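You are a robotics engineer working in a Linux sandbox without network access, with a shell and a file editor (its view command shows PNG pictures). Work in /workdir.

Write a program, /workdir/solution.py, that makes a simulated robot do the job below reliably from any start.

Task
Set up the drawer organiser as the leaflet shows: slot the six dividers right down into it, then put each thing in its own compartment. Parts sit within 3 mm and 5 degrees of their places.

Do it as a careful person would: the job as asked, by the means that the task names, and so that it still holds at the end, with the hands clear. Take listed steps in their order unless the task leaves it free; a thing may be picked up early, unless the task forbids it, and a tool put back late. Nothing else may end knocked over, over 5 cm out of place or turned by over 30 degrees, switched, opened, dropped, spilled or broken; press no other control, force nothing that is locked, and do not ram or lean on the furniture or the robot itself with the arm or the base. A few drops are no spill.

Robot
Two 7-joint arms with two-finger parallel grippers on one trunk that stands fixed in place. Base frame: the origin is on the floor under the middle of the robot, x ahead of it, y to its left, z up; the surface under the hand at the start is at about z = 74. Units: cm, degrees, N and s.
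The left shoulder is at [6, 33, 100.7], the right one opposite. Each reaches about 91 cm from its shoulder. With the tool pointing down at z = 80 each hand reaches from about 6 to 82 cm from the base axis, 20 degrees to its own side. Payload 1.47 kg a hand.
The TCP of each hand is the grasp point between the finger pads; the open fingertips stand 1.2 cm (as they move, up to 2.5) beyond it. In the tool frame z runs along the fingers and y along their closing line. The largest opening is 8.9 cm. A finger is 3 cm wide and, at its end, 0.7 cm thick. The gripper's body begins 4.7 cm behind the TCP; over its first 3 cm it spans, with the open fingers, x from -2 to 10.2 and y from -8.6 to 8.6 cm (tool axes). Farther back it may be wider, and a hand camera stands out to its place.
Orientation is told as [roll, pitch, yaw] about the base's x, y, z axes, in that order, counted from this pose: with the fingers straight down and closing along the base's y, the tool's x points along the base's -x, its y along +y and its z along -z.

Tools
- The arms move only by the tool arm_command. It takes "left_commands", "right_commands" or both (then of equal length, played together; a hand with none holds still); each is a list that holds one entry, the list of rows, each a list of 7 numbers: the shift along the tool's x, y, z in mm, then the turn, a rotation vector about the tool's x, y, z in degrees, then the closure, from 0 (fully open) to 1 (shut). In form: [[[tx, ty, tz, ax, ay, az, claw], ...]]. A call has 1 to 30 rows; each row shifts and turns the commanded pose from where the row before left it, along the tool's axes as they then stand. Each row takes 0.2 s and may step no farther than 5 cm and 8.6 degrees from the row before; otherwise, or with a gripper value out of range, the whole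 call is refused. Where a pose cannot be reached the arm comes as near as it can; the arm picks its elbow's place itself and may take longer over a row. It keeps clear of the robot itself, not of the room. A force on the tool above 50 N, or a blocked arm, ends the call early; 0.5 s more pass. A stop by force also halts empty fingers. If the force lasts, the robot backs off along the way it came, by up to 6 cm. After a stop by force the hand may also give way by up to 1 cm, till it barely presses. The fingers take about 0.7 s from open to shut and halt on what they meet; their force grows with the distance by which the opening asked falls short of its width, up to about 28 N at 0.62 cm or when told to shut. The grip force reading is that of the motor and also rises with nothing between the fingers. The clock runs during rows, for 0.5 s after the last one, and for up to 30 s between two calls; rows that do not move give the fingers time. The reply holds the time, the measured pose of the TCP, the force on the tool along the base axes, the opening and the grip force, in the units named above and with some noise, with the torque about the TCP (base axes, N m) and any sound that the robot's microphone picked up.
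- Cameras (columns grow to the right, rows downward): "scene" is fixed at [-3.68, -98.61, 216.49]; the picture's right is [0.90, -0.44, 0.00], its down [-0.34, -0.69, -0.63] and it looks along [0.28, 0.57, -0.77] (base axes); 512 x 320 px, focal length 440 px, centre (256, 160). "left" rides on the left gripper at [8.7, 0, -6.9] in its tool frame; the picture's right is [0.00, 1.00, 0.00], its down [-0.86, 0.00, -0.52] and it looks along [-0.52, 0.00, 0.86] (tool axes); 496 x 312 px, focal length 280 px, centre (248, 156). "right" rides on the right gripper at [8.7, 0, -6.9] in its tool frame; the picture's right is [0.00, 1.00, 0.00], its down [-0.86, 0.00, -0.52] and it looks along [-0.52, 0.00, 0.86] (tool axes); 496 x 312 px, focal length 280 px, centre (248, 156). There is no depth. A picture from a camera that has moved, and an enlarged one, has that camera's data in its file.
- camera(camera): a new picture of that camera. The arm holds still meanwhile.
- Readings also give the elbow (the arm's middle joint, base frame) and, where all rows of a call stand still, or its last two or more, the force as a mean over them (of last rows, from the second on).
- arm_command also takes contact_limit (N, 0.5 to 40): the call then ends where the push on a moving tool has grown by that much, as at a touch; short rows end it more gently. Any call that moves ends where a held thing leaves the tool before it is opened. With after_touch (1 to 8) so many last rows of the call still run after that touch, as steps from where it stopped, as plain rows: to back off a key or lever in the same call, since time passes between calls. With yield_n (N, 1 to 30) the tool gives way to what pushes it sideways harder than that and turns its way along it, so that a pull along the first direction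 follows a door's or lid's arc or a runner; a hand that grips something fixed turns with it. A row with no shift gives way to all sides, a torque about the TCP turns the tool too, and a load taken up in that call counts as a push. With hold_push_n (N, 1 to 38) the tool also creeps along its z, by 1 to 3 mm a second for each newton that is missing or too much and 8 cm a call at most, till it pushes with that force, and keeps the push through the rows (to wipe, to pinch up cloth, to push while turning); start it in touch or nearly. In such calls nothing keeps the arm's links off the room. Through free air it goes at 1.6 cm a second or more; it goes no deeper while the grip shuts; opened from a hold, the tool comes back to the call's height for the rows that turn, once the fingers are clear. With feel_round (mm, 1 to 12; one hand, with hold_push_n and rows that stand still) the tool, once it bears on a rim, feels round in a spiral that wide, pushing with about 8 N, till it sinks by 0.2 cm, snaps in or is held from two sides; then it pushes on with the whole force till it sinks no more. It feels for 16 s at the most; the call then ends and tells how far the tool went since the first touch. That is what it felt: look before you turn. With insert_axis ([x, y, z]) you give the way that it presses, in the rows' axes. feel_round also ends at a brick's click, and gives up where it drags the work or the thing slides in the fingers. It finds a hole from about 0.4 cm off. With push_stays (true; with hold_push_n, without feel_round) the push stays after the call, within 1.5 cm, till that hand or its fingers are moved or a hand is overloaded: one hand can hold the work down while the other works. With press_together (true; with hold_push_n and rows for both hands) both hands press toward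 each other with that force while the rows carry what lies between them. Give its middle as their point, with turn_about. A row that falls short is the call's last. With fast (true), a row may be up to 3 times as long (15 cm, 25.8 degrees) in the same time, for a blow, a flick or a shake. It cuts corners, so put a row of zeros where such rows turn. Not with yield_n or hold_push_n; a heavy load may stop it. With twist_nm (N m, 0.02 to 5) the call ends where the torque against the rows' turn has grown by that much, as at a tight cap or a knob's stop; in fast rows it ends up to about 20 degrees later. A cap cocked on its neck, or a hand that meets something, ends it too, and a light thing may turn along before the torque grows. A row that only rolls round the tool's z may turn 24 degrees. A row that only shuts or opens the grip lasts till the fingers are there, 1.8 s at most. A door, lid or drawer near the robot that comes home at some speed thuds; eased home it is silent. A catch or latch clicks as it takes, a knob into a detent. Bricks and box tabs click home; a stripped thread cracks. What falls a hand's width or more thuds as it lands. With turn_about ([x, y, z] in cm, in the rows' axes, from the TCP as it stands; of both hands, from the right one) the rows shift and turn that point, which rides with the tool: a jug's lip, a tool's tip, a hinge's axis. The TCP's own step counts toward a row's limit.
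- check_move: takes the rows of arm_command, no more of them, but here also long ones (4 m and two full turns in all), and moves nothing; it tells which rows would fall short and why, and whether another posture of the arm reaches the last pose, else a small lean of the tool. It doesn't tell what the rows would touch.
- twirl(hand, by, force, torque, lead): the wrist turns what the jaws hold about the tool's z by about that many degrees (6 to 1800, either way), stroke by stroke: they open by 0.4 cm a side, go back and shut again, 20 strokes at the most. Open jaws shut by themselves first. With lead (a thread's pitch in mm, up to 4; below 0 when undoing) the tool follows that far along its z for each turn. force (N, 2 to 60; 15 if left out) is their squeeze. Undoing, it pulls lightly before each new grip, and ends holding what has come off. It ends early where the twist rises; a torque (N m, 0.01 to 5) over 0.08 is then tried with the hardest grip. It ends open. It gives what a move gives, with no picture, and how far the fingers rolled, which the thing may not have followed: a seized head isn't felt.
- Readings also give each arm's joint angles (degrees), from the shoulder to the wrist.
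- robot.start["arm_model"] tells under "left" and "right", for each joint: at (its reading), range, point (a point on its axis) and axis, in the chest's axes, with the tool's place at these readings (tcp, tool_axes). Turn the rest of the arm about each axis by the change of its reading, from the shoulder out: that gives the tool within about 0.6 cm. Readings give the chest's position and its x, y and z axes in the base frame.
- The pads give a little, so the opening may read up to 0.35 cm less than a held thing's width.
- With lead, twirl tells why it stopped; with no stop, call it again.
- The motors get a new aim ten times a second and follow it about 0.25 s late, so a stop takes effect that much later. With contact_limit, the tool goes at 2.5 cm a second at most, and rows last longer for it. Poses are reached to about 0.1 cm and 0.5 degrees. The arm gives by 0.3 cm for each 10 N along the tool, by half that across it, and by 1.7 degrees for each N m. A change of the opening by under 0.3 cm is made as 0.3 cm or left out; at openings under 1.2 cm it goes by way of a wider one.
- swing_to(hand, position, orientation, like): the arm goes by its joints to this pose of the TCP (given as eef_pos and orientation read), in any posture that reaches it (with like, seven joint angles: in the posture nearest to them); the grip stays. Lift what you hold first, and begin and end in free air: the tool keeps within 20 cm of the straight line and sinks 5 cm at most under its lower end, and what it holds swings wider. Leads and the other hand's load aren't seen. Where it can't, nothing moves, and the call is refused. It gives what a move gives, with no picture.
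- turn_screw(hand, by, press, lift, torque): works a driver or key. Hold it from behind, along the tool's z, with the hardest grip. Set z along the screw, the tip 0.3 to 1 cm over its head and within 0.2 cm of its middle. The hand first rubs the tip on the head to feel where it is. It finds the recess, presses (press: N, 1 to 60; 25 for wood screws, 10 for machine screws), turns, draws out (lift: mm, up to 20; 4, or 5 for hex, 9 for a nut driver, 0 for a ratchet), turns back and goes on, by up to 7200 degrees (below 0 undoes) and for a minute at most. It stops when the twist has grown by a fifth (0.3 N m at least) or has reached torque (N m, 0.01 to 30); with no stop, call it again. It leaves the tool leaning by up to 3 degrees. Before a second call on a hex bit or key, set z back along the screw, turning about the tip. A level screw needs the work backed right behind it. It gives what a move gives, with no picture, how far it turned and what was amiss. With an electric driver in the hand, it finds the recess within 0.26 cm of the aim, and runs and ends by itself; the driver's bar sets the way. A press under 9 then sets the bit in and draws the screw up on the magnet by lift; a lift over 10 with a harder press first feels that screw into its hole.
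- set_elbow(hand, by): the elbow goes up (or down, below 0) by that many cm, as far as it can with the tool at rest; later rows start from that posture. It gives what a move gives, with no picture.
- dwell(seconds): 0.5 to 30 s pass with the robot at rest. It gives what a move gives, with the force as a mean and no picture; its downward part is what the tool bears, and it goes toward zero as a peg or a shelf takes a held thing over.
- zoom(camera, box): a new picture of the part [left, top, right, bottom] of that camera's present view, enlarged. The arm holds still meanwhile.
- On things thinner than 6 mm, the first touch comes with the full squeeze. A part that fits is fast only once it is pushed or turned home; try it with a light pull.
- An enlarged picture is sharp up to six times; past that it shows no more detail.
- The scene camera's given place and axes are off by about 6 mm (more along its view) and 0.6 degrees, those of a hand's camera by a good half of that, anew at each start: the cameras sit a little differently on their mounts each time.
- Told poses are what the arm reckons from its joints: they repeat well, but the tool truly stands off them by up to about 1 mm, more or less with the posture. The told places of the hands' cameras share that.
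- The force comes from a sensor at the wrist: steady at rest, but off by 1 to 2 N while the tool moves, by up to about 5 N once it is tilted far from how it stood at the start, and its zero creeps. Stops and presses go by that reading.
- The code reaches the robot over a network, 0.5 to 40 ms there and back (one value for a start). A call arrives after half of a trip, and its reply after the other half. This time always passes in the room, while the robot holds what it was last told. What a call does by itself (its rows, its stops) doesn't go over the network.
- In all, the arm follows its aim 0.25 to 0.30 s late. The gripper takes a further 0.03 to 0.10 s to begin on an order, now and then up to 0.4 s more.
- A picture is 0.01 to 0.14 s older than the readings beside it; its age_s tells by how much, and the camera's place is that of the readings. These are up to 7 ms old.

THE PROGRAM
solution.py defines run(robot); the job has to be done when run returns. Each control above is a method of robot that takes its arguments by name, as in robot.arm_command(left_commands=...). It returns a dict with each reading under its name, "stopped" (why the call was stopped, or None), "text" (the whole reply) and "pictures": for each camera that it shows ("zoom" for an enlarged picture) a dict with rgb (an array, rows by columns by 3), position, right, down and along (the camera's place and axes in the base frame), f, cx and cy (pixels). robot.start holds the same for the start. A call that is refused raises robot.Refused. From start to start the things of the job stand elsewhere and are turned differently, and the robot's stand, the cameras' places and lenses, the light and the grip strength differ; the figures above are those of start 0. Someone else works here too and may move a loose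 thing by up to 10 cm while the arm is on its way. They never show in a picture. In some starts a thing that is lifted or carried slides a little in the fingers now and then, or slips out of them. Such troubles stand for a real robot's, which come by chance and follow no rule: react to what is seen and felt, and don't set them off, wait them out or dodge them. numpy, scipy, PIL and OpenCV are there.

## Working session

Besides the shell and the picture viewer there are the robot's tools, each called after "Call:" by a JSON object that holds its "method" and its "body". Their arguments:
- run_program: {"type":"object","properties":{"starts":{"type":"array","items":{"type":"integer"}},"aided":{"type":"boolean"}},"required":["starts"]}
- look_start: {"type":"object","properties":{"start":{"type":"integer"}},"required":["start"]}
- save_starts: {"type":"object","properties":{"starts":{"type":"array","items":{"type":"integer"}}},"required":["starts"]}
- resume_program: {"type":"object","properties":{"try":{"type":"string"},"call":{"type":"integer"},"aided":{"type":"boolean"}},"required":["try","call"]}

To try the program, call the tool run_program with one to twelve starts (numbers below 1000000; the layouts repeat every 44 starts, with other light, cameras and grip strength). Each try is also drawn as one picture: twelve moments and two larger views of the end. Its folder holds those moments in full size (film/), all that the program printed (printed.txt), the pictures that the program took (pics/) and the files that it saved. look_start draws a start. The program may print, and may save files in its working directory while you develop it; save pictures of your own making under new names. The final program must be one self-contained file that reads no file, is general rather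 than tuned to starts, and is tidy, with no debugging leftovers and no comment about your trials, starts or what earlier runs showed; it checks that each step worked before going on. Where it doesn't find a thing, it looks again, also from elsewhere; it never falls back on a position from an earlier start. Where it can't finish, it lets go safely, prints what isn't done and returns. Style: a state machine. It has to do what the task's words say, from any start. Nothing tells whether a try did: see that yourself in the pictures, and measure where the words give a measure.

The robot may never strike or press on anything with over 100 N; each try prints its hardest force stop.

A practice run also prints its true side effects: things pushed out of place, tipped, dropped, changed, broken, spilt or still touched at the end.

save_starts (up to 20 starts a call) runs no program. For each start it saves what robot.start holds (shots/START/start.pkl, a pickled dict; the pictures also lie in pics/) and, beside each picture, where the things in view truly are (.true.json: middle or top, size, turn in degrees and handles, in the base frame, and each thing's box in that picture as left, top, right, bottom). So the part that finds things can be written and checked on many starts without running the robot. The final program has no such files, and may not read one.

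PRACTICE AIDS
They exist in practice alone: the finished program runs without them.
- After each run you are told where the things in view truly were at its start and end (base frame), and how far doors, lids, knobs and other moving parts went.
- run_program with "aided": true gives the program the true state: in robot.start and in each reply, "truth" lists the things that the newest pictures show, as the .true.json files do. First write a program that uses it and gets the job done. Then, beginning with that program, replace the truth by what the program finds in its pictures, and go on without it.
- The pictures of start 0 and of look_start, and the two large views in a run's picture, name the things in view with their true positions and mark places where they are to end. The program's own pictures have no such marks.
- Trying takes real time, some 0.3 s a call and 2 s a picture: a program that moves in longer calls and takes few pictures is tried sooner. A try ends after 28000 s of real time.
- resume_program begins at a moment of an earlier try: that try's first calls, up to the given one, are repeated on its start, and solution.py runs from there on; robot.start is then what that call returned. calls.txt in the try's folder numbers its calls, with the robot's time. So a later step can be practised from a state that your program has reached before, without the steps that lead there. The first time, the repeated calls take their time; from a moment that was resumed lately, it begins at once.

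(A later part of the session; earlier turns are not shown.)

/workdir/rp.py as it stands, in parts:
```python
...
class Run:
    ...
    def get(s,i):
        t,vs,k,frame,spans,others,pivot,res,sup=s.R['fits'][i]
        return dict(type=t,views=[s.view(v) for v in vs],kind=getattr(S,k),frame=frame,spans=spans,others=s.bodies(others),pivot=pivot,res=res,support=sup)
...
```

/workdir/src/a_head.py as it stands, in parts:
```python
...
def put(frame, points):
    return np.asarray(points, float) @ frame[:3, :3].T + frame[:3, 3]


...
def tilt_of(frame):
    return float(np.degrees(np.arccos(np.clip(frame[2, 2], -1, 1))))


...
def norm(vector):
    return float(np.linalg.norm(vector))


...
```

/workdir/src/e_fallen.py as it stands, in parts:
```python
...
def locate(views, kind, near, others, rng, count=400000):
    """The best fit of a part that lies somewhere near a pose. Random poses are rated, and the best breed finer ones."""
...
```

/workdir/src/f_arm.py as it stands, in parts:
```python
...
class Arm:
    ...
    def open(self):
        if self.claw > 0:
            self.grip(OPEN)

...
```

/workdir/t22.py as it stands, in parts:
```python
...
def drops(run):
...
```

```bash
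cd /workdir; cat dev_tail.py tail_drop.py cfg_div.py cfg_thing.py t25.py t22.py rp.py ed.py build.py; cat score.py
```

```text
import sys, pickle, traceback, time
T0=time.time(); MAXCALLS=1100; MAXWALL=2700
LOG=sys.stdout
REC=dict(views=[],fits=[],calls=[]); TRUTH=[]; DEPTH=[0]
def fmt(a):
    if isinstance(a,np.ndarray) and a.shape==(4,4):
        e=Rotation.from_matrix(a[:3,:3]).as_euler('xyz',degrees=True)
        return '<%.2f %.2f %.2f|%.1f %.1f %.2f>'%(*a[:3,3],*e)
    if isinstance(a,np.ndarray) and a.ndim==0: return '%.2f'%a
    if isinstance(a,(np.ndarray,list,tuple)): return '['+' '.join(fmt(b) for b in a)+']'
    if isinstance(a,(float,np.floating)): return '%.2f'%a
    if isinstance(a,Fit): return 'fit(%s s%.2f n%d)'%(fmt(a.frame),a.support,a.points)
    return str(a)
def note(*a): print('c%d f%d'%(len(REC['calls']),len(REC['fits'])-1),*map(fmt,a),*(['wall %d'%(time.time()-T0)] if a[0]=='==' else []),file=LOG,flush=True)
def truth(kind,frame):
    c=put(frame,(0,0,kind.size[2]/2)); ts=[t for t in TRUTH if t['name']==kind.name]
    if not ts: return ''
    t=min(ts,key=lambda t:norm(c-t['centre'])); y=t['yaw']+(90 if t['size'][1]>t['size'][0] else 0)
    return 'TRUE-%s yaw %.0f tilt %s'%(fmt(np.array(t['centre'])-c),wrap(y-yaw_of(frame),min(kind.period,180)) if kind.period else 0,t['tilt'])
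class Recorder:
    def __init__(s,robot): s.r=robot; s.start=robot.start; s.Refused=robot.Refused
    def __getattr__(s,name):
        def call(**k):
            if len(REC['calls'])>MAXCALLS or time.time()-T0>MAXWALL: raise SystemError('dev limit')
            r=getattr(s.r,name)(**k)
            REC['calls'].append((name,k,{a:b for a,b in r.items() if a not in('pictures','arm_model')}))
            if r.get('pictures') and 'truth' in r: TRUTH[:]=r['truth']
            return r
        return call
_run=run
def run(robot):
    global LOG,fit,search
    LOG=open('log.txt','w'); f0,s0=fit,search
    names={id(v):n for n,v in globals().items() if isinstance(v,Kind)}
    sol={id(v.solids):n+'.solids' for n,v in globals().items() if isinstance(v,Kind)}; sol.update({id(WALLS):'WALLS',id(FINGER):'FINGER',id(BODY):'BODY'})
    pb=lambda bs:[(sol[id(s)],f) for s,f in bs if id(s) in sol]
    def pv(v):
        if not hasattr(v,'no'):
            v.no=len(REC['views']); REC['views'].append(dict(png=cv2.imencode('.png',np.round(v.rgb*255).astype(np.uint8))[1],f=v.focal,centre=v.centre,tool=v.tool,opening=v.opening,call=len(REC['calls']),truth=list(TRUTH)))
        return v.no,v.camera,pb(v.covers)
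    def rfit(views,kind,frame,spans,others=(),pivot=None):
        r=f0(views,kind,frame,spans,others,pivot)
        if id(kind) in names and not DEPTH[0]: REC['fits'].append(('fit',[pv(v) for v in views],names[id(kind)],frame,spans,pb(others),pivot,r.frame,r.support))
        return r
    def rsearch(views,kind,area,level,yaws,others=(),count=30):
        DEPTH[0]+=1
        try: r=s0(views,kind,area,level,yaws,others,count)
        finally: DEPTH[0]-=1
        REC['fits'].append(('search',[pv(v) for v in views],names.get(id(kind)),area,(level,yaws),pb(others),None,r[0][1].frame,r[0][1].support))
        return r
    fit,search=rfit,rsearch
    try: DEV_RUN(Recorder(robot))
    except Exception: note('CRASH',traceback.format_exc()); print('CRASH')
    finally: pickle.dump(REC,open('rec.pkl','wb'))
DEV_RUN=_run
def show_plan(p,part):
    while p:
        note('plan',p.arm.name,'BAY'*(p.goal is not None and p.goal is not part.goal),p.cost,'w',p.hold.width,p.opening,'hold',p.hold.tool@FINGERS_DOWN,'pick',p.pick,*(['offer',p.offer] if p.offer is not None else []),*(['place',p.place] if p.place is not None else [])); p=p.then

# forced drops (practice only)
_carry=Job.carry
def carry(self):
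    part,arm=self.part,self.arm
    if not hasattr(self,'rng'):
        self.rng=np.random.default_rng(int(abs(self.box[0,3])*1e6)%2**31); self.ndrop=0
    if not hasattr(part,'dropped'):
        part.dropped=False
        if (part.kind in DIVIDERS)==(DROP['kinds']=='div') and self.rng.random()<DROP['p'] and self.ndrop<DROP['max']:
            part.dropped=True; self.ndrop+=1; k=int(self.rng.integers(*DROP['rows'])); call=arm.link.call
            def dropping(control,**a):
                key=f'{arm.name}_commands'; rows=a[key][0]; kk=min(k,len(rows)-4)
                rows=[r[:6]+[r[6] if i<kk-1 else max(0,r[6]-1.7/OPEN)] for i,r in enumerate(rows[:kk+2])]+[[0]*6+[max(0,arm.claw-1.7/OPEN)]]
                call(control,**{key:[rows]}); r=dict(call(control,**{key:[[[0]*6+[arm.claw]]*4]})); r['stopped']=f'forced drop in row {kk}'
                return r
            arm.link.call=dropping; start=part.frame
            try: _carry(self)
            except Trouble:
                del arm.link.call
                mid=arm.where()[:3].copy(); mid[2]=TABLE+2.5; back=(start[:3,3]-mid)*[1,1,0]; mid+=back*min(1,4/norm(back))
                if DROP['leave']:
                    arm.open(); self.other(arm).park(); vs=arm.look_round(mid); ts=[t for t in TRUTH if t['name']==part.kind.name]
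                    if not ts:
                        arm.look(put(pose(mid),block(6,6,0,1).points)); ts=[t for t in TRUTH if t['name']==part.kind.name]
                    fit(vs,part.kind,pose(mid),(.1,.1,0,0,0,0),self.bodies(part))
                    note('DROPPED',part.kind.name,'row',k,'from',start,'hand',mid,[(t['centre'],t['tilt'],t['yaw'],'in' if self.inside(pose(t['centre'])) else '') for t in ts])
                    part.placed=True; part.frame=None; self.held=None
                    if part.kind in DIVIDERS and self.ndrop>=DROP['max']: raise SystemError('enough')
                raise
    return _carry(self)
Job.carry=carry
if DROP['leave']:
    Job.inspect=lambda self: State.FINISH
    PATIENCE=1; SEARCH_SHIFTS=SEARCH_SHIFTS[:1]
    if DROP['kinds']=='div':
        _find=Job.find
        def find(self):
            if self.part.kind not in DIVIDERS: raise SystemError('enough')
            return _find(self)
        Job.find=find
DROP=dict(kinds='div',p=.55,leave=True,rows=(4,13),max=3)
DROP=dict(kinds='thing',p=.5,leave=True,rows=(9,15),max=99)
from t22 import *
import loc
from multiprocessing import Pool
cv2.setNumThreads(1)
D=[(n,i,k,row,t,hand) for n,r,i,k,row,t,hand in drops(sys.argv[1])]
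def one(a):
    name,i,k,row,t,hand=a; g=Run(name).get(i); kind=g['kind']; t0=time.time()
    F=loc.locate(g['views'],kind,g['frame'],g['others']); s,f,_=F[0]; c=put(f.frame,(0,0,kind.size[2]/2))
    txt='%s:%d %s s%.3f sup%.2f tilt %.0f z%.1f'%(name[9:],i,k[:10],s,f.support,tilt_of(f.frame),c[2]-74)
    if t: txt+=' | true tilt %d err %.1f'%(t[1],norm(c-t[0]))+(' BAD' if norm(c-t[0])>.4 or abs(t[1]-tilt_of(f.frame))>8 else '')
    txt+=' | 2nd '+' '.join('%.2f(t%.0f d%.1f)'%(x[0]*x[1].support/(s*f.support+1e-9),tilt_of(x[1].frame),norm(put(x[1].frame,(0,0,kind.size[2]/2))-c)) for x in F[1:3])+' %.0fs'%(time.time()-t0)
    v=g['views'][2]; im=draw(v,[(kind.solids,f.frame)],1.5,others=v.covers+g['others'])
    a,b=(np.round(v.project(put(f.frame,[(0,0,kind.size[2]),(0,0,kind.size[2]+1.2)]))*1.5).astype(int).tolist()); cv2.line(im,a,b,(255,0,0),2)
    im=crop(im,v,c,110 if kind not in DIVIDERS else 190,1.5).copy(); cv2.putText(im,'%s:%d %s %.2f'%(name[9:],i,k[:8],f.support),(2,12),0,.45,(255,255,0))
    return txt,im
if __name__=='__main__':
    sel=eval('D['+sys.argv[2]+']') if ':' in sys.argv[2] else [D[int(k)] for k in sys.argv[2].split(',')]
    R=Pool(2).map(one,sel,1)
    for x,a in zip(R,sel): print([d[:2] for d in D].index(a[:2]),x[0])
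    tile([x[1] for x in R],7 if R[0][1].shape[0]<300 else 4)
from rp import *
import re,os
def drops(run):
  for d in sorted(glob.glob(f'/workdir/runs/{run}_start*')):
    r=Run(os.path.basename(d))
    for l in open(d+'/log.txt'):
        if 'DROPPED' in l:
            i=int(l.split()[1][1:]); m=re.search(r'DROPPED (.*) row (\d+) from <(\S+) (\S+) .*hand \[(\S+) (\S+) \S+\] (.*)',l)
            t=[(np.array([float(a) for a in x[:3]]),int(x[3]),float(x[4])) for x in re.findall(r'\[\[([-\d.]+) (\S+) (\S+)\] (\d+) (\S+) (\w*)\]',m[7])]
            hand=np.array([float(m[5]),float(m[6]),76.5])
            t=min(t,key=lambda t:norm((t[0]-hand)[:2])-min(t[1],10)) if t else None
            yield os.path.basename(d),r,i,m[1],int(m[2]),t,hand
if __name__=='__main__':
    ims=[];rows=[]
    for name,r,i,k,row,t,hand in drops(sys.argv[1]):
        rows.append((row,k[:8],*((t[1],round(t[0][2]-74,1),fmt((t[0]-hand)[:2])) if t else ('?',))))
        if not t or t[1]>4 or t[0][2]-74-r.get(i)['kind'].size[2]/2>1:
            v=r.get(i)['views'][int(sys.argv[2])]; im=(v.rgb*255).astype(np.uint8)[10:250,60:436].copy(); cv2.putText(im,f'{k[:12]} r{row} t{t[1] if t else "?"} {name[9:]}:{i}',(3,14),0,.5,(255,255,0)); ims.append(im)
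    for x in sorted(rows): print(*x,end=' | ')
    print(len(rows),len(ims)); tile(ims,4)
from lib import *
class Run:
    def __init__(s,name):
        s.R=pickle.load(open(glob.glob(f'/workdir/runs/{name}/rec.pkl')[0],'rb')); s.cache={}
    def bodies(s,bs): return [(eval(n,vars(S)),f) for n,f in bs]
    def view(s,ref):
        no,cam,cov=ref; d=s.R['views'][no]
        pic=dict(rgb=cv2.imdecode(d['png'],1),f=d['f'],cx=d['centre'][0]+.5,cy=d['centre'][1]+.5,right=cam[:3,0],down=cam[:3,1],along=cam[:3,2])
        v=View(pic,d['tool'][:3,3],d['opening'],np.zeros(6)); v.tool=d['tool']; v.camera=cam; v.eye=cam[:3,3]; v.covers=s.bodies(cov); v.truth=d['truth']; v.call=d['call']
        return v
    def get(s,i):
        t,vs,k,frame,spans,others,pivot,res,sup=s.R['fits'][i]
        return dict(type=t,views=[s.view(v) for v in vs],kind=getattr(S,k),frame=frame,spans=spans,others=s.bodies(others),pivot=pivot,res=res,support=sup)
    def redo(s,i,**kw):
        g={**s.get(i),**kw}
        if g['type']=='fit': return fit(g['views'],g['kind'],g['frame'],g['spans'],g['others'],g['pivot'])
        return search(g['views'],g['kind'],g['frame'],*g['spans'],g['others'])
    def show(s,i,scale=1.5,k=0,gamma=.8,res=None,extra=()):
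        g=s.get(i); v=g['views'][k]
        im=draw(v,[(g['kind'].solids,g['res'] if res is None else res)],scale,others=v.covers+g['others'],gamma=gamma)
        for j in extra:
            h=s.get(j); im=draw(v,[(h['kind'].solids,h['res'])],scale,col=(255,0,255),im=im,others=v.covers+h['others'])
        cv2.putText(im,f"f{i} {g['kind'].name} {g['support']:.2f}",(3,14),0,.5,(255,255,0)); return im
def tr(v,kind,frame):
    S.TRUTH[:]=v.truth; return truth(kind,frame)
if __name__=='__main__':
    ims=[]; sc=1.5
    for a in sys.argv[1:]:
        if a.startswith('x'): sc=float(a[1:])
        elif '_' in a: r=Run(a)
        else:
            p=[int(b) for b in a.split('+')]; ims.append(r.show(p[0],sc,extra=p[1:]))
    tile(ims,int(3.05/sc))
def sub(p,*pairs):
    s=open(p).read()
    for a,b in pairs:
        assert s.count(a)==1,(p,a,s.count(a)); s=s.replace(a,b)
    open(p,'w').write(s)
def between(p,a,b,new):
    s=open(p).read(); assert s.count(a)==1,(a,s.count(a)); i=s.index(a); j=len(s) if b is None else s.index(b,i)
    open(p,'w').write(s[:i]+new+s[j:])
import glob,sys
src=''.join(open(f).read() for f in sorted(glob.glob('/workdir/src/*.py')))
if 'final' in sys.argv: out=''.join(l for l in src.splitlines(True) if '#dbg' not in l)
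else: out=src+open('/workdir/dev_tail.py').read()+''.join(open(f).read() for f in sys.argv[1:])
open('/workdir/solution.py','w').write(out); compile(out,'solution.py','exec'); print(len(out.splitlines()),'lines')
from lib import *
import os,re
for d in sorted(glob.glob(f'/workdir/runs/{sys.argv[1]}_start*'),key=lambda s:int(s.split('start')[1])):
    R=pickle.load(open(d+'/rec.pkl','rb')); last={}
    for v in R['views']:
        names={t['name'] for t in v['truth']}
        for n in names: last[n]=[t for t in v['truth'] if t['name']==n]
    o=last['drawer organiser'][0]; log=open(d+'/log.txt').read()
    # organiser yaw from the cross dividers and things is too coarse: use the reported one refined by least squares
    P,Q,N=[],[],[]
    box0=pose((*o['centre'][:2],74),wrap(o['yaw']+90,180)-90)
    for k,u,v,turn in LEAFLET:
        if k is PUNCH: v=-6
        if k.name not in last: continue
        t=min(last[k.name],key=lambda t:norm(put(box0,(u,v,0))[:2]-t['centre'][:2]))
        P.append((u,v,0)); Q.append(t['centre']); N.append((k,t,turn))
    P,Q=np.array(P),np.array(Q)
    dy=min(np.arange(-.55,.56,.05),key=lambda a:np.minimum(np.linalg.norm((put(box0@pose(yaw=a),P)-Q)[:,:2],axis=1),.3).sum()); box=box0@pose(yaw=dy)
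    E=np.linalg.norm((put(box,P)-Q)[:,:2],axis=1); out=[]
    for e,(k,t,turn) in zip(E,N):
        y=wrap(t['yaw']+(90 if t['size'][1]>t['size'][0] else 0)-yaw_of(box)-turn,min(k.period,180)) if k.period else 0
        z=t['centre'][2]-74.5-k.size[2]/2
        if e>.17 or abs(y)>2.4 or abs(z)>.11 or t['tilt']>1: out.append('%s %.1fmm %.0fdeg z%.1f t%d'%(k.name,10*e,y,z,t['tilt']))
    print(os.path.basename(d),'wall',re.findall(r'wall (\d+)',log)[-1],'mean %.1f max %.1f'%(10*E.mean(),10*E.max()),'nudges',log.count('== NUDGE'),'blocked',log.count('BLOCKED'),'troubles',log.count('TROUBLE'),out)
```

```bash
cd /workdir; cat src/d_vision.py src/e_calib.py
```

```text
# ---------------------------------------------------------------- seeing

CAMERA_TILT = 31.14
CAMERA_MOUNT = pose((8.676, 0, -6.928), pitch=-CAMERA_TILT) @ pose(yaw=90)
STEP = 0.5


class View:
    """A hand camera's picture with the tool's pose and the error of the camera's mount."""

    def __init__(self, picture, tcp, opening, mount_error):
        self.rgb = np.asarray(picture['rgb'], np.float32)[..., :3] / 255
        self.lab = cv2.cvtColor(self.rgb, cv2.COLOR_RGB2Lab)
        self.size = np.array(self.rgb.shape[1::-1])
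        self.focal, self.centre = picture['f'], np.array([picture['cx'], picture['cy']]) - 0.5
        axes = Rotation.from_matrix(np.column_stack([picture['right'], picture['down'], picture['along']]))
        self.tool = pose_of(axes.as_matrix() @ CAMERA_MOUNT[:3, :3].T, tcp)
        self.opening = opening
        self.covers = [(FINGER, self.tool @ frame) for frame in finger_frames(opening)]
        self.likenesses = {}
        self.mount(mount_error)

    def mount(self, error):
        self.camera = self.tool @ twist(error) @ CAMERA_MOUNT
        self.eye = self.camera[:3, 3]

    def shift(self, correction):
        self.camera = correction @ self.camera
        self.eye = self.camera[:3, 3]

    def project(self, points):
        local = (points - self.eye) @ self.camera[:3, :3]
        return local[..., :2] / np.maximum(local[..., 2:], 0.5) * self.focal + self.centre

    def inside(self, pixels, margin=2):
        return ((pixels >= margin) & (pixels <= self.size - 1 - margin)).all(-1)

    def hidden(self, points, bodies, margin):
        out = np.zeros(len(points), bool)
        for solids, frame in bodies:
            back = inv(frame)
            local, eye = put(back, points), put(back, self.eye)
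            for solid in solids:
                out |= solid.hides(local, eye, margin)
        return out

    def sample(self, image, pixels):
        flat = pixels.reshape(len(pixels), -1, 2).astype(np.float32)
        out = cv2.remap(image, flat, None, cv2.INTER_LINEAR, borderMode=cv2.BORDER_REPLICATE)
        return out.reshape(pixels.shape[:-1] + image.shape[2:])

    def likeness(self, tint):
        """How well each pixel has the tint, from 0 to 1."""
        if tint not in self.likenesses:
            logs, bright = np.log(cv2.GaussianBlur(self.rgb, (0, 0), 0.6) + 0.047), self.rgb.max(2)
            off = np.hypot(logs[..., 0] - logs[..., 1] - tint.red, logs[..., 2] - logs[..., 1] - tint.blue)
            spread = 0.12 + 0.12 * np.hypot(tint.red, tint.blue + 0.15)
            lit = np.clip(2.5 * bright / max(tint.darkest, 1e-3) - 1.5, 0, 1) * np.clip(3 - 2 * bright / tint.brightest, 0, 1)
            self.likenesses[tint] = (np.exp(-0.5 * (off / spread) ** 2) * lit).astype(np.float32)
        return self.likenesses[tint]

    def free_pixels(self):
        """1 where nothing of the hands is in the way."""
        free = np.zeros(self.size[::-1], np.float32)
        free[3:-3, 3:-3] = 1
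        for solids, frame in self.covers:
            for solid in solids:
                hull = cv2.convexHull(self.project(put(frame, solid.points)).clip(-3000, 3000).astype(np.int32))
                cv2.fillConvexPoly(free, hull, 0)
        return cv2.erode(free, np.ones((7, 7)))


def outline(view, solids, frame, others):
    """Points of a shape (in its own frame) that show as edges, with their outward normals in the picture."""
    eye = put(inv(frame), view.eye)
    found, normals = [np.zeros((0, 3))], [np.zeros((0, 2))]
    for solid in solids:
        sight = eye - solid.points[0]
        if solid.normal is not None and sight @ solid.normal < 0.25 * norm(sight):
            continue
        world = put(frame, solid.points)
        depth = (world - view.eye) @ view.camera[:3, 2]
        if depth.min() < 1:
            continue
        pixels = view.project(world)
        first = cv2.convexHull(pixels.astype(np.float32), returnPoints=False).ravel()
        second = np.roll(first, -1)
        along = pixels[second] - pixels[first]
        length = np.maximum(np.linalg.norm(along, axis=1), 1e-6)
        ends = np.cumsum(length)
        marks = np.arange(1.0, ends[-1], np.clip(ends[-1] / 130, 3.0, 6.0))
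        if len(first) <= 6:
            marks = np.concatenate([marks, *[(ends - share * length)[length > 2.5] for share in (0.35, 0.5, 0.65)]])
        edge = np.searchsorted(ends, marks)
        share = 1 - (ends[edge] - marks) / length[edge]
        a, b = first[edge], second[edge]
        share = (share / depth[b] / (share / depth[b] + (1 - share) / depth[a]))[:, None]
        points = solid.points[a] * (1 - share) + solid.points[b] * share
        keep = ~view.hidden(put(frame, points), [([other for other in solids if other is not solid], frame)], -0.06)
        found.append(points[keep])
        normals.append((along[edge, ::-1] * [1, -1] / length[edge, None])[keep] * (-1 if solid.hole else 1))
    points, normals = np.vstack(found), np.vstack(normals)
    world = put(frame, points)
    keep = view.inside(view.project(world)) & ~view.hidden(world, others, 0.12)
    return points[keep], normals[keep]


def edge_strength(view, pixels, normals, tint, reach):
    """How sharply the colour changes at offsets along each normal, and how well the tint ends there."""
    offsets = np.arange(-reach - 2, reach + 2 + STEP / 2, STEP)
    line = pixels[:, None] + normals[:, None] * offsets[:, None]
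    beside = (normals[:, ::-1] * [1, -1])[:, None, None] * np.array([-1.2, 0, 1.2])[:, None]
    colours = view.sample(view.lab, line[:, :, None] + beside).mean(2)
    slope = gaussian_filter1d(colours, 0.8 / STEP, axis=1, order=1) / STEP
    alike, trim = view.sample(view.likeness(tint), line), int(2 / STEP)
    ends = 0.3 + 0.7 * alike[:, :-2 * trim] * (1 - 0.7 * alike[:, 2 * trim:])
    return np.linalg.norm(slope, axis=2)[:, trim:-trim], ends


def nearest_edges(view, pixels, normals, tint, reach):
    """The offset of the best edge near each point, and a weight from 0 (none) to 1 (clear)."""
    strength, ends = edge_strength(view, pixels, normals, tint, reach)
    offsets = np.linspace(-reach, reach, strength.shape[1])[1:-1]
    before, here, after = strength[:, :-2], strength[:, 1:-1], strength[:, 2:]
    weight = np.where((here >= before) & (here > after), here ** 2 / (here ** 2 + 1.5 ** 2), 0)
    best = (weight * np.sqrt(here) * ends[:, 1:-1] * np.exp(-2 * (offsets / reach) ** 2)).argmax(1)
    before, here, after, weight = (a[np.arange(len(best)), best] for a in (before, here, after, weight))
    fine = 0.5 * (before - after) / np.minimum(before - 2 * here + after, -1e-6)
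    return offsets[best] + STEP * np.clip(fine, -0.5, 0.5), weight


@dataclass
class Fit:
    """A pose, with the share of the outline that lies on edges, counted for the way in which it is held least."""
    frame: np.ndarray
    support: float = 0.0
    points: int = 0

    def good(self, support=0.4):
        return self.points >= 30 and self.support >= support


def best_cell(strengths, ends, slopes, spans, reach):
    """Try a grid of changes of pose and give the one that lays the outline on the most edges."""
    swing = np.percentile(np.abs(slopes), 85, axis=0) * spans
    ways = np.argsort(-swing)[:3]
    pitch = max(1.0, (np.prod(2 * swing[ways] + 1) / 25000) ** (1 / 3))
    counts = 2 * np.round(swing[ways] / pitch).astype(int) + 1
    grid = np.array(list(itertools.product(*[np.linspace(-1, 1, n) * (n > 1) for n in counts])))
    score = gaussian_filter1d(ends * strengths / (strengths + 4), 0.5 * pitch / STEP, axis=1)
    score -= 0.5 * gaussian_filter1d(score, 4 * pitch / STEP, axis=1)
    total = np.zeros(len(grid))
    moves = (grid * spans[ways]).astype(np.float32)
    for row, slope in zip(score, slopes[:, ways].astype(np.float32)):
        total += row.take(((moves @ slope + reach) / STEP + 0.5).astype(int), mode='clip')
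    change = np.zeros(6)
    change[ways] = moves[(total * (1 - 0.04 * (grid ** 2).sum(1))).argmax()]
    return change


def fit(views, kind, frame, spans, others=(), pivot=None):
    """Lay a shape's outline on the pictures' edges.

    The spans tell how far it may shift and turn along each axis of the pivot (its own frame if none).
    """
    spans = np.asarray(spans, float)
    free = np.flatnonzero(spans)
    pivot = frame if pivot is None else pivot
    local = inv(pivot) @ frame
    change, result = np.zeros(6), Fit(frame)
    for reach in (None, 3.0, 2.5, 2.0, 2.0):
        frame = pivot @ twist(change) @ local
        seen = []
        for view in views:
            points, normals = outline(view, kind.solids, frame, [*others, *view.covers])
            if len(points):
                pixels = view.project(put(frame, points))
                slopes = np.zeros((len(points), 6))
                for way in free:
                    nudged = pivot @ twist(change + 0.01 * np.eye(6)[way]) @ local
                    slopes[:, way] = ((view.project(put(nudged, points)) - pixels) * normals).sum(1) / 0.01
                seen.append((view, pixels, normals, slopes))
        if sum(len(item[1]) for item in seen) < 12:
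            return Fit(frame)
        slopes = np.vstack([item[3] for item in seen])
        if reach is None:
            reach = float(np.ceil(min(np.percentile(np.abs(slopes) @ spans, 90), 90))) + 2
            edges = np.hstack([edge_strength(*item[:3], kind.tint, reach) for item in seen])
            change = best_cell(*edges, slopes, spans, reach)
            continue
        offsets, clear = np.hstack([nearest_edges(*item[:3], kind.tint, reach) for item in seen])
        slopes, step, pull = slopes[:, free], np.zeros(len(free)), 1 / spans[free] ** 2
        for _ in range(5):
            weights = clear / (1 + ((offsets - slopes @ step) / (0.3 * reach)) ** 2) ** 2
            normal = slopes.T @ (slopes * weights[:, None]) + np.diag(pull)
            step = np.linalg.solve(normal, slopes.T @ (weights * offsets) - pull * change[free])
        change[free] += step
        met = clear * np.exp(-((offsets - slopes @ step) / 1.3) ** 4)
        support = (met @ slopes ** 2 / ((slopes ** 2).sum(0) + 1e-9)).min()
        result = Fit(pivot @ twist(change) @ local, float(support), len(offsets))
    return result



CELL = 0.2


def top_maps(views, tint, plane):
    """The tint's likeness and the edges' direction (as a doubled angle) on a level plane, as a mean of the views."""
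    total, count = np.zeros((3, *plane.shape[:2]), np.float32), np.zeros(plane.shape[:2], np.float32)
    for view in views:
        pixels = view.project(plane)
        sight = view.eye - plane
        seen = view.sample(view.free_pixels(), pixels) * (sight[..., 2] > 0.8 * np.hypot(sight[..., 0], sight[..., 1]))
        if seen.any():
            lab = view.sample(view.lab, pixels)
            dx, dy = cv2.Sobel(lab, -1, 0, 1) / 8, cv2.Sobel(lab, -1, 1, 0) / 8
            xx, yy, xy = (dx * dx).sum(2), (dy * dy).sum(2), (dx * dy).sum(2)
            scale = 1 / (xx + yy + 2.0 ** 2)
            total += seen * np.array([view.sample(view.likeness(tint), pixels), (xx - yy) * scale, 2 * xy * scale])
            count += seen
    return total / (count + 0.3)


def templates(mark, yaw):
    """What top_maps shows of an outline: its colour against the surroundings, and its edges.

    For a thin strip, edges that run on past its ends count against it.
    """
    half_size = mark.points.max(0)
    longer = mark.points * [1 + 3 * (half_size[1] < 0.5) / half_size[0], 1, 1]
    half = np.ceil(np.abs(put(pose(yaw=yaw), longer)).max(0)[:2] / CELL).astype(int) + 6
    drawn = []
    for points in (mark.points, longer):
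        fill = np.zeros(4 * (2 * half + 1), np.float32)
        corners = put(pose(yaw=yaw), points)[:, :2] / CELL + half
        cv2.fillConvexPoly(fill, np.round((corners + 0.5)[:, ::-1] * 4 - 0.5).astype(np.int32), 1)
        fill = cv2.resize(fill, None, fx=0.25, fy=0.25, interpolation=cv2.INTER_AREA)
        dx, dy = cv2.Sobel(fill, -1, 0, 1), cv2.Sobel(fill, -1, 1, 0)
        drawn.append(np.array([fill, dx * dx - dy * dy, 2 * dx * dy, dx * dx + dy * dy]))
    own, beyond = drawn[0], drawn[1] - drawn[0]
    around = cv2.dilate(own[0], np.ones((9, 9))) - own[0]
    return own[0] / own[0].sum() - 0.5 * around / around.sum(), *(own[1:3] - 1.5 * beyond[1:3]) / own[3].sum()


def search(views, kind, area, level, yaws, others=(), count=30):
    """The likeliest fits of a part that stands on a level within an area, away from the other bodies."""
    xs, ys = np.arange(*area[:2], CELL), np.arange(*area[2:], CELL)
    plane = np.dstack(np.broadcast_arrays(xs[:, None], ys, level + kind.mark.points[0, 2]))
    maps = top_maps(views, kind.tint, plane)
    for solids, frame in others:
        shadow = np.vstack([put(frame, solid.points) for solid in solids])[:, :2]
        taken = np.zeros(plane.shape[:2], np.uint8)
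        cv2.fillConvexPoly(taken, cv2.convexHull(np.round((shadow - plane[0, 0, :2]) / CELL)[:, ::-1].astype(np.int32)), 1)
        maps[:, cv2.dilate(taken, np.ones((3, 3))) > 0] = 0
    scores = []
    for yaw in yaws:
        colour, *edges = [cv2.filter2D(a, -1, b, borderType=cv2.BORDER_CONSTANT) for a, b in zip(maps, templates(kind.mark, yaw))]
        scores.append(np.maximum(colour, 0) ** 0.7 * np.maximum(sum(edges), 0))
    score, turn, found = np.max(scores, axis=0), np.argmax(scores, axis=0), []
    for _ in range(count):
        cell = np.unravel_index(score.argmax(), score.shape)
        if found and score[cell] * 0.8 < max(rough * result.support for rough, result in found):
            break
        spin = 0 if kind.period == 0 else min(8, 40 / kind.size[0])
        guess = pose((*plane[cell][:2], level), yaws[turn[cell]])
        found.append((float(score[cell]), fit(views, kind, guess, (0.5, 0.5, 0, 0, 0, spin), others)))
        score[np.hypot(xs[:, None] - xs[cell[0]], ys - ys[cell[1]]) < 3] = 0
    return sorted(found, key=lambda item: -item[0] * item[1].support)


DARK = Tint(0.08, -0.2, 0.0, 0.2)


def finger_shift(view):
    """How far the fingers seem to stand off their place, along the tool's axes, before the mount is known."""
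    bare = copy.copy(view)
    bare.covers = []
    pads = Kind('pads', (0, 0, 0), DARK, [solid.moved(frame) for frame in finger_frames(view.opening) for solid in FINGER[:2]])
    return (inv(view.tool) @ fit([bare], pads, view.tool, (0.9, 0.9, 0.9, 0, 0, 0)).frame)[:3, 3]


def calibrate(views, box):
    """The error of a camera's mount and the organiser's pose, from the fingers and the organiser's outline.

    The unknowns: the mount (6), the organiser (4), how far blur moves each kind of edge (2), and
    for each view how far the tool stands off its told place (3).
    """
    spread = np.r_[[0.4] * 3, [0.5] * 3, 3, 3, 0.3, 5, 0.4, 0.4, [0.04] * 3 * len(views)]
    x = np.zeros(len(spread))

    def bodies(x, k):
        views[k].mount(x[:6])
        return [(ORGANISER.solids, pose(x[12 + 3 * k:15 + 3 * k]) @ box @ pose(x[6:9], yaw=x[9])), *views[k].covers]

    def residuals(x):
        frames, out = [bodies(x, k) for k in range(len(views))], []
        for k, body, points, normals, pixels, weights in matches:
            gap = ((pixels - views[k].project(put(frames[k][body][1], points))) * normals).sum(1) - x[10 + (body > 0)]
            out.append(weights * np.sign(gap) * np.sqrt(np.log1p((gap / soft) ** 2)))
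        return np.concatenate([*out, x / spread])

    x[:3] = -np.median([finger_shift(view) for view in views], axis=0)
    bodies_seen = [fit([view], ORGANISER, bodies(x, k)[0][1], (1.5, 1.5, 0, 0, 0, 3)).frame for k, view in enumerate(views)]
    for reach in (4.0, 4.0, 3.0, 2.0, 2.0):
        matches, soft = [], 0.25 * reach if bodies_seen is None else 3.0
        for k, view in enumerate(views):
            for body, (solids, frame) in enumerate(bodies(x, k)):
                frame = frame if body or bodies_seen is None else bodies_seen[k]
                points, normals = outline(view, solids, frame, [] if body else view.covers)
                keep = (points[:, 2] > -1.5) & (np.abs(points[:, 1]) < 0.75) if body else points[:, 2] > 2
                if keep.any():
                    pixels = view.project(put(frame, points[keep]))
                    offsets, clear = nearest_edges(view, pixels, normals[keep], DARK if body else WOOD, reach)
                    weights = np.sqrt(clear) * (0.4 if body else 0.8)
                    matches.append((k, body, points[keep], normals[keep], pixels + normals[keep] * offsets[:, None], weights))
        x, bodies_seen = least_squares(residuals, x, x_scale=spread, max_nfev=6).x, None
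    gaps = residuals(x)[:-len(x)]
    weights = np.concatenate([match[5] for match in matches])
    support = float(np.mean((weights > 0.3) & (np.abs(gaps) < 1.2 * weights)))
    note('calibrated', x[:6], x[10:12], 'jitter', x[12:].std(), 'support', support)  #dbg
    return x[:6], Fit(box @ pose(x[6:9], yaw=x[9]), support, len(gaps))
```

```bash
cd /workdir; cat lib.py; ls runs; cat t26.py | head -30; ls shots | head -50
```

```text
import glob,pickle,numpy as np,cv2,time,sys
src=''.join(open(f).read() for f in sorted(glob.glob('/workdir/src/*.py')))
open('/workdir/_all.py','w').write(src+open('/workdir/dev_tail.py').read())
import _all as S
from _all import *
from ov import tile
np.set_printoptions(precision=2,suppress=True,linewidth=190)
def draw(view,bodies,scale=2,col=(0,255,0),im=None,others=None,gamma=1):
    if im is None: im=cv2.resize((view.rgb**gamma*255).astype(np.uint8),None,fx=scale,fy=scale,interpolation=cv2.INTER_CUBIC)
    for solids,frame in bodies:
        P,N=outline(view,solids,frame,view.covers if others is None else others)
        for u in view.project(put(frame,P)):
            cv2.circle(im,tuple(np.round(((u+.5)*scale-.5)*16).astype(int).tolist()),10,col,-1,cv2.LINE_AA,4)
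    return im
def crop(im,view,P,r,scale=2):
    u=np.round(view.project(np.array(P,float))*scale).astype(int); im=np.pad(im,((r*3,r*3),(r*3,r*3),(0,0))); u=np.clip(u,-r,[im.shape[1]-5*r,im.shape[0]-5*r])+3*r
    return im[u[1]-r:u[1]+r,u[0]-r:u[0]+r]
def V(r,err=np.zeros(6)): return View(r,r['tcp'],r['width'],err)
def truth_of(R): return {t['name']:t for r in R for t in r['truth']}
def tframe(t): return pose((*t['centre'][:2],t['foot_top_z'][0]),t['yaw']+(90 if t['size'][1]>t['size'][0] else 0))
002_start1
003_start17
004_start17
005_start17
006_start1
007_start1
008_start0
008_start11
008_start12
008_start13
008_start2
008_start3
008_start6
008_start8
009_start0
009_start12
009_start8
010_start0
010_start1
010_start12
010_start2
010_start3
010_start4
010_start5
010_start8
011_start0
011_start1
011_start10
011_start11
011_start12
011_start13
011_start2
011_start4
011_start5
011_start6
011_start7
011_start9
012_start11
013_start14
013_start15
013_start16
013_start17
013_start18
013_start19
013_start3
013_start44
013_start45
013_start46
013_start48
013_start8
014_start1
014_start10
014_start12
014_start3
014_start5
014_start7
015_start0
015_start11
015_start13
015_start16
015_start17
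015_start2
015_start4
015_start6
015_start9
016_start0
016_start11
016_start13
016_start16
016_start18
016_start2
016_start4
016_start9
017_start46
017_start50
018_start20
018_start21
018_start22
018_start23
018_start24
018_start25
018_start26
018_start27
018_start28
018_start29
018_start30
018_start31
from t22 import *
ims=[]
for a in sys.argv[1:]:
    run,st,i,vs=a.split(':'); g=Run(f'{run}_start{st}').get(int(i))
    for k in vs:
        v=g['views'][int(k)]; im=draw(v,g['others'],1,col=(255,0,255),others=v.covers); cv2.putText(im,a+' v'+k,(3,14),0,.5,(255,255,0)); ims.append(im)
tile(ims,3)
0
1
10
11
12
13
14
15
16
17
18
19
2
3
4
5
6
7
8
9
```

```bash
cd /workdir; cat > t27.py <<'E'
from t22 import *
from multiprocessing import Pool
cv2.setNumThreads(1)
S.LOG=open('/dev/null','w')
D=[(n,i,k,row,t,hand) for run in ('015','016') for n,r,i,k,row,t,hand in drops(run)]
def one(a):
    name,i,k,row,t,hand=a; g=Run(name).get(i); kind=g['kind']; t0=time.time()
    f=S.locate(g['views'],kind,g['frame'],g['others'],np.random.default_rng(0)); c=put(f.frame,(0,0,kind.size[2]/2))
    txt='%s:%d %s sup%.2f tilt %.0f z%.1f'%(name,i,k[:10],f.support,tilt_of(f.frame),c[2]-74); bad=None
    if t: bad=norm(c-t[0])>.4 or abs(t[1]-tilt_of(f.frame))>8; txt+=' | true tilt %d err %.1f'%(t[1],norm(c-t[0]))+(' BAD' if bad else '')
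    return txt+' %.0fs'%(time.time()-t0),(name,i,f.frame,f.support,bad)
if __name__=='__main__':
    R=Pool(2).map(one,D,1)
    for j,x in enumerate(R):
        if x[1][4] is not False or x[1][3]<.5 or tilt_of(x[1][2])>5: print(j,x[0])
    print(len(R)); pickle.dump([x[1] for x in R],open('located.pkl','wb'))
E
time python t27.py
```

```text
Still running in the background as job /tmp/bash_jobs.1000/d147110479a4 (pid 6483).
```

```bash
cd /workdir; grep -n "def empty_hands" -A32 src_018/h_job.py; grep -n "def pick" -A36 src_018/h_job.py; cat src_018/g_plan.py | sed -n 25,140p
```

```text
463:    def empty_hands(self):
464-        """Take back to its stand what a hand holds, lower it till it touches, and lift the hands clear."""
465-        held, self.held = self.held, None
466-        if held is not None and self.arm.holds() and norm((self.arm.where() - self.plan.pick)[:2]) > 1:
467-            self.arm.travel(raised(self.plan.pick, CARRY), self.plan.pick[2] + CARRY, step=2.5)
468-            self.arm.settle(raised(self.plan.pick, CARRY))
469-        for arm in self.arms:
470-            if arm.holds():
471-                arm.move(raised(arm.where(), min(0.0, self.plan.pick[2] - arm.where()[2])), step=0.5, limit=4)
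472-            if arm.holds() or arm.where()[2] < SAFE - 0.5:
473-                arm.let_go(min(arm.opening() + 0.8, OPEN))
474-
475-    def recover(self):
476-        """Empty the hands, then look again for the organiser and for all that is loose."""
477-        self.part.troubles += 1
478-        self.empty_hands()
479-        if not self.part.placed:
480-            self.part.frame = None
481-        try:
482-            self.track_box(self.tour(self.left, CALIBRATION_VIEWS[:1], self.rim()), ORGANISER, [], 2.0)
483-        except Trouble:
484-            self.move_box(self.search_box())
485-            self.track_box(self.tour(self.left, CALIBRATION_VIEWS[:1], self.rim()), ORGANISER, [], 2.0)
486-        note('   box', self.box, truth(ORGANISER, self.box))  #dbg
487-        return State.CHOOSE
488-
489-    def inspect(self):
490-        """Look it all over once more, and look closely at whatever seems to have moved."""
491-        self.inspected = True
492-        views = self.tour(self.right, ORGANISER_VIEWS, self.rim())
493-        self.track_grid(views)
494-        for part in self.parts:
495-            if part.placed and part.kind not in DIVIDERS:
277:    def pick(self):
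278-        """Go down to the part in stages, with a look before each, and lift it."""
279-        part, plan, arm = self.part, self.plan, self.arm
280-        kind = part.kind
281-        if kind in DIVIDERS:
282-            self.take_watch(kind)
283-        else:
284-            self.other(arm).park()
285-        arm.grip(plan.opening)
286-        arm.fly(at_least(plan.pick, SAFE))
287-        if not self.aim():
288-            return State.CHOOSE
289-        arm.go(at_least(plan.pick, SAFE), raised(plan.pick, plan.depth + 1.5), limit=8)
290-        if not self.aim():
291-            arm.go(at_least(arm.where(), SAFE))
292-            return State.CHOOSE
293-        self.close_on(plan.pick, plan.width)
294-        self.held = squared(kind, inv(arm.tool()) @ part.frame)
295-        arm.rise(1.5)
296-        return State.SLOT if kind in DIVIDERS else State.PLACE
297-
298-    def close_on(self, grip, width):
299-        arm, kind = self.arm, self.part.kind
300-        arm.go(raised(grip, arm.where()[2] - grip[2]), grip, step=0.5, limit=6)
301-        arm.settle(grip)
302-        arm.grip(width - 1.0)
303-        note('gripped', arm.opening(), width, arm.read('grasp_force'), arm.read('contact_force'))  #dbg
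304-        if not width - (0.2 if kind in DIVIDERS else 0.55) < arm.opening() < width + 0.3:
305-            raise Trouble(f'the fingers did not close on the {kind.name}')
306-
307-    def carry(self):
308-        """Take what the hand holds over everything else, to above its place."""
309-        place = self.plan.place
310-        self.part.frame = None
311-        self.arm.travel(raised(place, CARRY), place[2] + CARRY, step=2.5)
312-
313-    def take_watch(self, kind):
    points = put(tool_pose(q), np.vstack([BODY_POINTS, *hand]))
    points = points[points[:, 2] < TABLE + 9]
    for solids, frame in bodies:
        local = put(inv(frame), points)
        for solid in solids:
            near = local[((local > solid.points.min(0) - most) & (local < solid.points.max(0) + most)).all(1)]
            if solid.normal is None and len(near):
                most = min(most, solid.distance(near).min())
    return most


def grasp(kind, frame, yaw, pitch, width, depth):
    """The tool coordinates of a grip on a part's top. The short divider is taken beside its middle notch."""
    q = np.r_[put(frame, (1.9 * (kind is SHORT), 0, kind.size[2] - depth)), yaw, pitch, 0]
    q[:3] -= tool_pose(q)[:3, 2] * tip_of(width)
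    return q


def grasps(arm, kind, frame, turn, pitch, width, depth):
    """All such grips, with the tool so turned against the part, that the arm can reach and rise from."""
    yaws = arm.yaws(frame[:3, 3], turn + yaw_of(frame), 180 if kind in DIVIDERS else kind.period or 15)
    grips = [grasp(kind, frame, yaw, pitch, width, depth) for yaw in yaws]
    return [q for q in grips if arm.reaches(q) and arm.reaches(at_least(q, SAFE + 3))]


def squared(kind, held):
    """A part's pose in the tool once the pads have centred it and turned its sides to lie flat on them."""
    held = held.copy()
    held[1, 3] = 0
    if kind.period and kind is not STAMP:
        across = held[1, :2]
        held = held @ pose(yaw=wrap(np.degrees(np.arctan2(across[1], across[0])), 90))
    return held


def bring(kind, held, goal, q):
    """The tool coordinates that stand a part upright on its goal, from its pose with the tool at q."""
    level = twist(np.r_[0, 0, 0, np.degrees(np.cross(held[:3, 2], UP))])
    turn = wrap(yaw_of(goal) - yaw_of(level @ held), kind.period) if kind.period else 0
    middle = (0, 0, kind.size[2] / 2)
    return coordinates(pose(put(goal, middle), turn) @ level @ pose(-put(held, middle)) @ tool_pose(q), q[3])


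def release_height(q, width, bodies, needed=0.2):
    """How far above q the fingers have the room to let go."""
    height = 0.1
    while height < 2.8:
        room = clearance(raised(q, height), (width, width + 0.6), bodies, 0.25)
        if room >= needed:
            return height
        height += max(0.1, needed - room)
    return np.inf


@dataclass
class Plan:
    cost: float
    arm: Arm
    goal: np.ndarray       # in the organiser
    width: float
    depth: float
    opening: float
    pick: np.ndarray
    place: np.ndarray


def plan_grip(arms, kind, frame, box, goal, bodies, pitches, depth):
    """The best hand and grip to take a part from where it stands to a goal in the organiser, or None."""
    plans = []
    for pitch, arm, (turn, width) in itertools.product(pitches, arms, kind.grips.items()):
        if plans and abs(pitch) * 0.05 > min(plan.cost for plan in plans):
            break
        picks, places = (grasps(arm, kind, stand, turn, pitch, width, depth) for stand in (frame, box @ goal))
        if not picks or not places:
            continue
        wide = min(width + 1.8, OPEN)
        room = [max((clearance(q, (width, wide), bodies), wide), (0.6 * clearance(q, (width, wide - 1), bodies), wide - 1)) for q in picks]
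        falls = [release_height(q, width, bodies) for q in places]
        for (pick, (free, opening)), (place, fall) in itertools.product(zip(picks, room), zip(places, falls)):
            same_end = kind.period < 360 or abs(wrap(place[3] - yaw_of(box @ goal) - pick[3] + yaw_of(frame))) < 90
            if free > 0.06 and fall < np.inf and same_end:
                strain = sum(abs(q[3] - arm.middle_yaw(q)) for q in (pick, place)) + abs(place[3] - pick[3])
                cost = fall + 0.05 * abs(pitch) + 2 * (1 - free) ** 2 + 0.25 * (width - min(kind.grips.values())) + 0.001 * strain
                plans.append(Plan(cost, arm, goal, width, depth, opening, pick, place))
    return min(plans, key=lambda plan: plan.cost, default=None)
```

```bash
cat /tmp/bash_jobs.1000/d147110479a4/stdout /tmp/bash_jobs.1000/d147110479a4/stderr
```

```text
1 015_start0:35 cross divi sup0.90 tilt 88 z2.0 | true tilt 90 err 0.1 25s
3 015_start11:25 long divid sup0.56 tilt 0 z3.1 | true tilt 0 err 2.4 BAD 29s
5 015_start13:41 cross divi sup0.78 tilt 85 z0.2 | true tilt 90 err 0.1 27s
6 015_start16:20 long divid sup0.66 tilt 92 z3.7 | true tilt 90 err 0.1 25s
7 015_start16:47 cross divi sup0.43 tilt 1 z4.9 | true tilt 0 err 3.6 BAD 21s
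8 015_start17:20 long divid sup0.77 tilt 90 z3.6 | true tilt 90 err 0.1 22s
9 015_start17:40 cross divi sup0.75 tilt 0 z3.0 | true tilt 10 err 2.6 BAD 21s
11 015_start2:65 cross divi sup0.68 tilt 10 z1.4 | true tilt 0 err 8.5 BAD 22s
16 015_start6:41 cross divi sup0.33 tilt 32 z2.3 | true tilt 0 err 2.5 BAD 19s
20 015_start9:39 cross divi sup0.66 tilt 5 z2.0 | true tilt 0 err 5.4 BAD 20s
21 016_start0:96 stamp tin sup0.73 tilt 6 z4.8 19s
22 016_start0:108 drawing pi sup0.66 tilt 90 z3.2 20s
24 016_start0:129 paste pot sup0.56 tilt 4 z2.8 | true tilt 180 err 0.3 BAD 19s
25 016_start0:144 correction sup0.76 tilt 120 z3.0 | true tilt 120 err 0.1 20s
26 016_start0:148 staple box sup0.77 tilt 9 z2.6 | true tilt 8 err 0.0 17s
28 016_start0:156 memo cube sup0.86 tilt 91 z3.1 | true tilt 90 err 0.2 17s
30 016_start0:168 battery ca sup0.75 tilt 98 z3.9 | true tilt 82 err 0.1 BAD 17s
31 016_start11:96 stamp tin sup0.84 tilt 15 z2.3 17s
32 016_start11:108 drawing pi sup0.88 tilt 123 z3.3 17s
33 016_start11:120 rubber ban sup0.51 tilt 83 z2.9 19s
34 016_start11:132 paste pot sup0.75 tilt 33 z2.9 | true tilt 35 err 0.1 17s
36 016_start11:148 correction sup0.80 tilt 64 z4.8 | true tilt 65 err 0.1 19s
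37 016_start11:152 staple box sup0.71 tilt 18 z2.5 | true tilt 17 err 0.2 21s
38 016_start11:172 hole punch sup0.74 tilt 32 z5.1 | true tilt 32 err 0.1 22s
39 016_start13:120 drawing pi sup0.71 tilt 1 z2.1 23s
40 016_start13:124 twine spoo sup0.80 tilt 0 z5.9 25s
41 016_start13:160 correction sup0.89 tilt 18 z4.3 | true tilt 18 err 0.1 20s
42 016_start13:172 paper clip sup0.60 tilt 86 z3.1 | true tilt 86 err 0.2 19s
46 016_start16:96 stamp tin sup0.67 tilt 88 z4.3 18s
47 016_start16:100 washi tape sup0.89 tilt 77 z2.8 17s
48 016_start16:104 drawing pi sup0.86 tilt 114 z3.6 19s
49 016_start16:108 twine spoo sup0.79 tilt 13 z3.2 20s
50 016_start16:112 rubber ban sup0.54 tilt 75 z5.8 20s
52 016_start16:120 paste pot sup0.67 tilt 87 z2.2 | true tilt 87 err 0.1 20s
53 016_start16:124 battery ca sup0.85 tilt 91 z3.2 | true tilt 90 err 0.1 20s
54 016_start16:136 correction sup0.71 tilt 32 z4.1 | true tilt 33 err 0.1 18s
55 016_start16:140 staple box sup0.67 tilt 130 z7.6 | true tilt 50 err 0.1 BAD 18s
58 016_start16:152 hole punch sup0.45 tilt 45 z6.3 | true tilt 50 err 0.3 20s
59 016_start18:117 drawing pi sup0.89 tilt 89 z3.2 20s
60 016_start18:146 paste pot sup0.77 tilt 24 z3.6 | true tilt 25 err 0.1 22s
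62 016_start2:128 twine spoo sup0.79 tilt 69 z3.2 28s
63 016_start2:148 paste pot sup0.65 tilt 86 z1.7 | true tilt 87 err 0.1 25s
66 016_start2:184 memo cube sup0.86 tilt 91 z3.0 | true tilt 90 err 0.1 20s
67 016_start4:101 stamp tin sup0.76 tilt 0 z1.6 21s
68 016_start4:129 twine spoo sup0.79 tilt 7 z5.9 23s
69 016_start4:141 block rubb sup0.95 tilt 1 z1.5 | true tilt 180 err 0.1 BAD 20s
72 016_start4:153 address st sup0.68 tilt 112 z2.5 | true tilt 111 err 0.0 23s
73 016_start4:157 correction sup0.83 tilt 42 z3.5 | true tilt 42 err 0.1 23s
74 016_start4:161 staple box sup0.37 tilt 16 z2.5 | true tilt 90 err 0.3 BAD 24s
75 016_start4:165 paper clip sup0.60 tilt 85 z2.9 | true tilt 86 err 0.1 24s
76 016_start4:177 hole punch sup0.73 tilt 43 z5.3 | true tilt 44 err 0.1 25s
77 016_start9:96 stamp tin sup0.80 tilt 1 z4.4 25s
79 016_start9:144 paste pot sup0.61 tilt 43 z2.7 | true tilt 47 err 0.1 24s
80 016_start9:158 correction sup0.73 tilt 91 z1.6 | true tilt 90 err 0.0 11s
81

real	14m18.434s
user	28m8.447s
sys	0m4.866s
```

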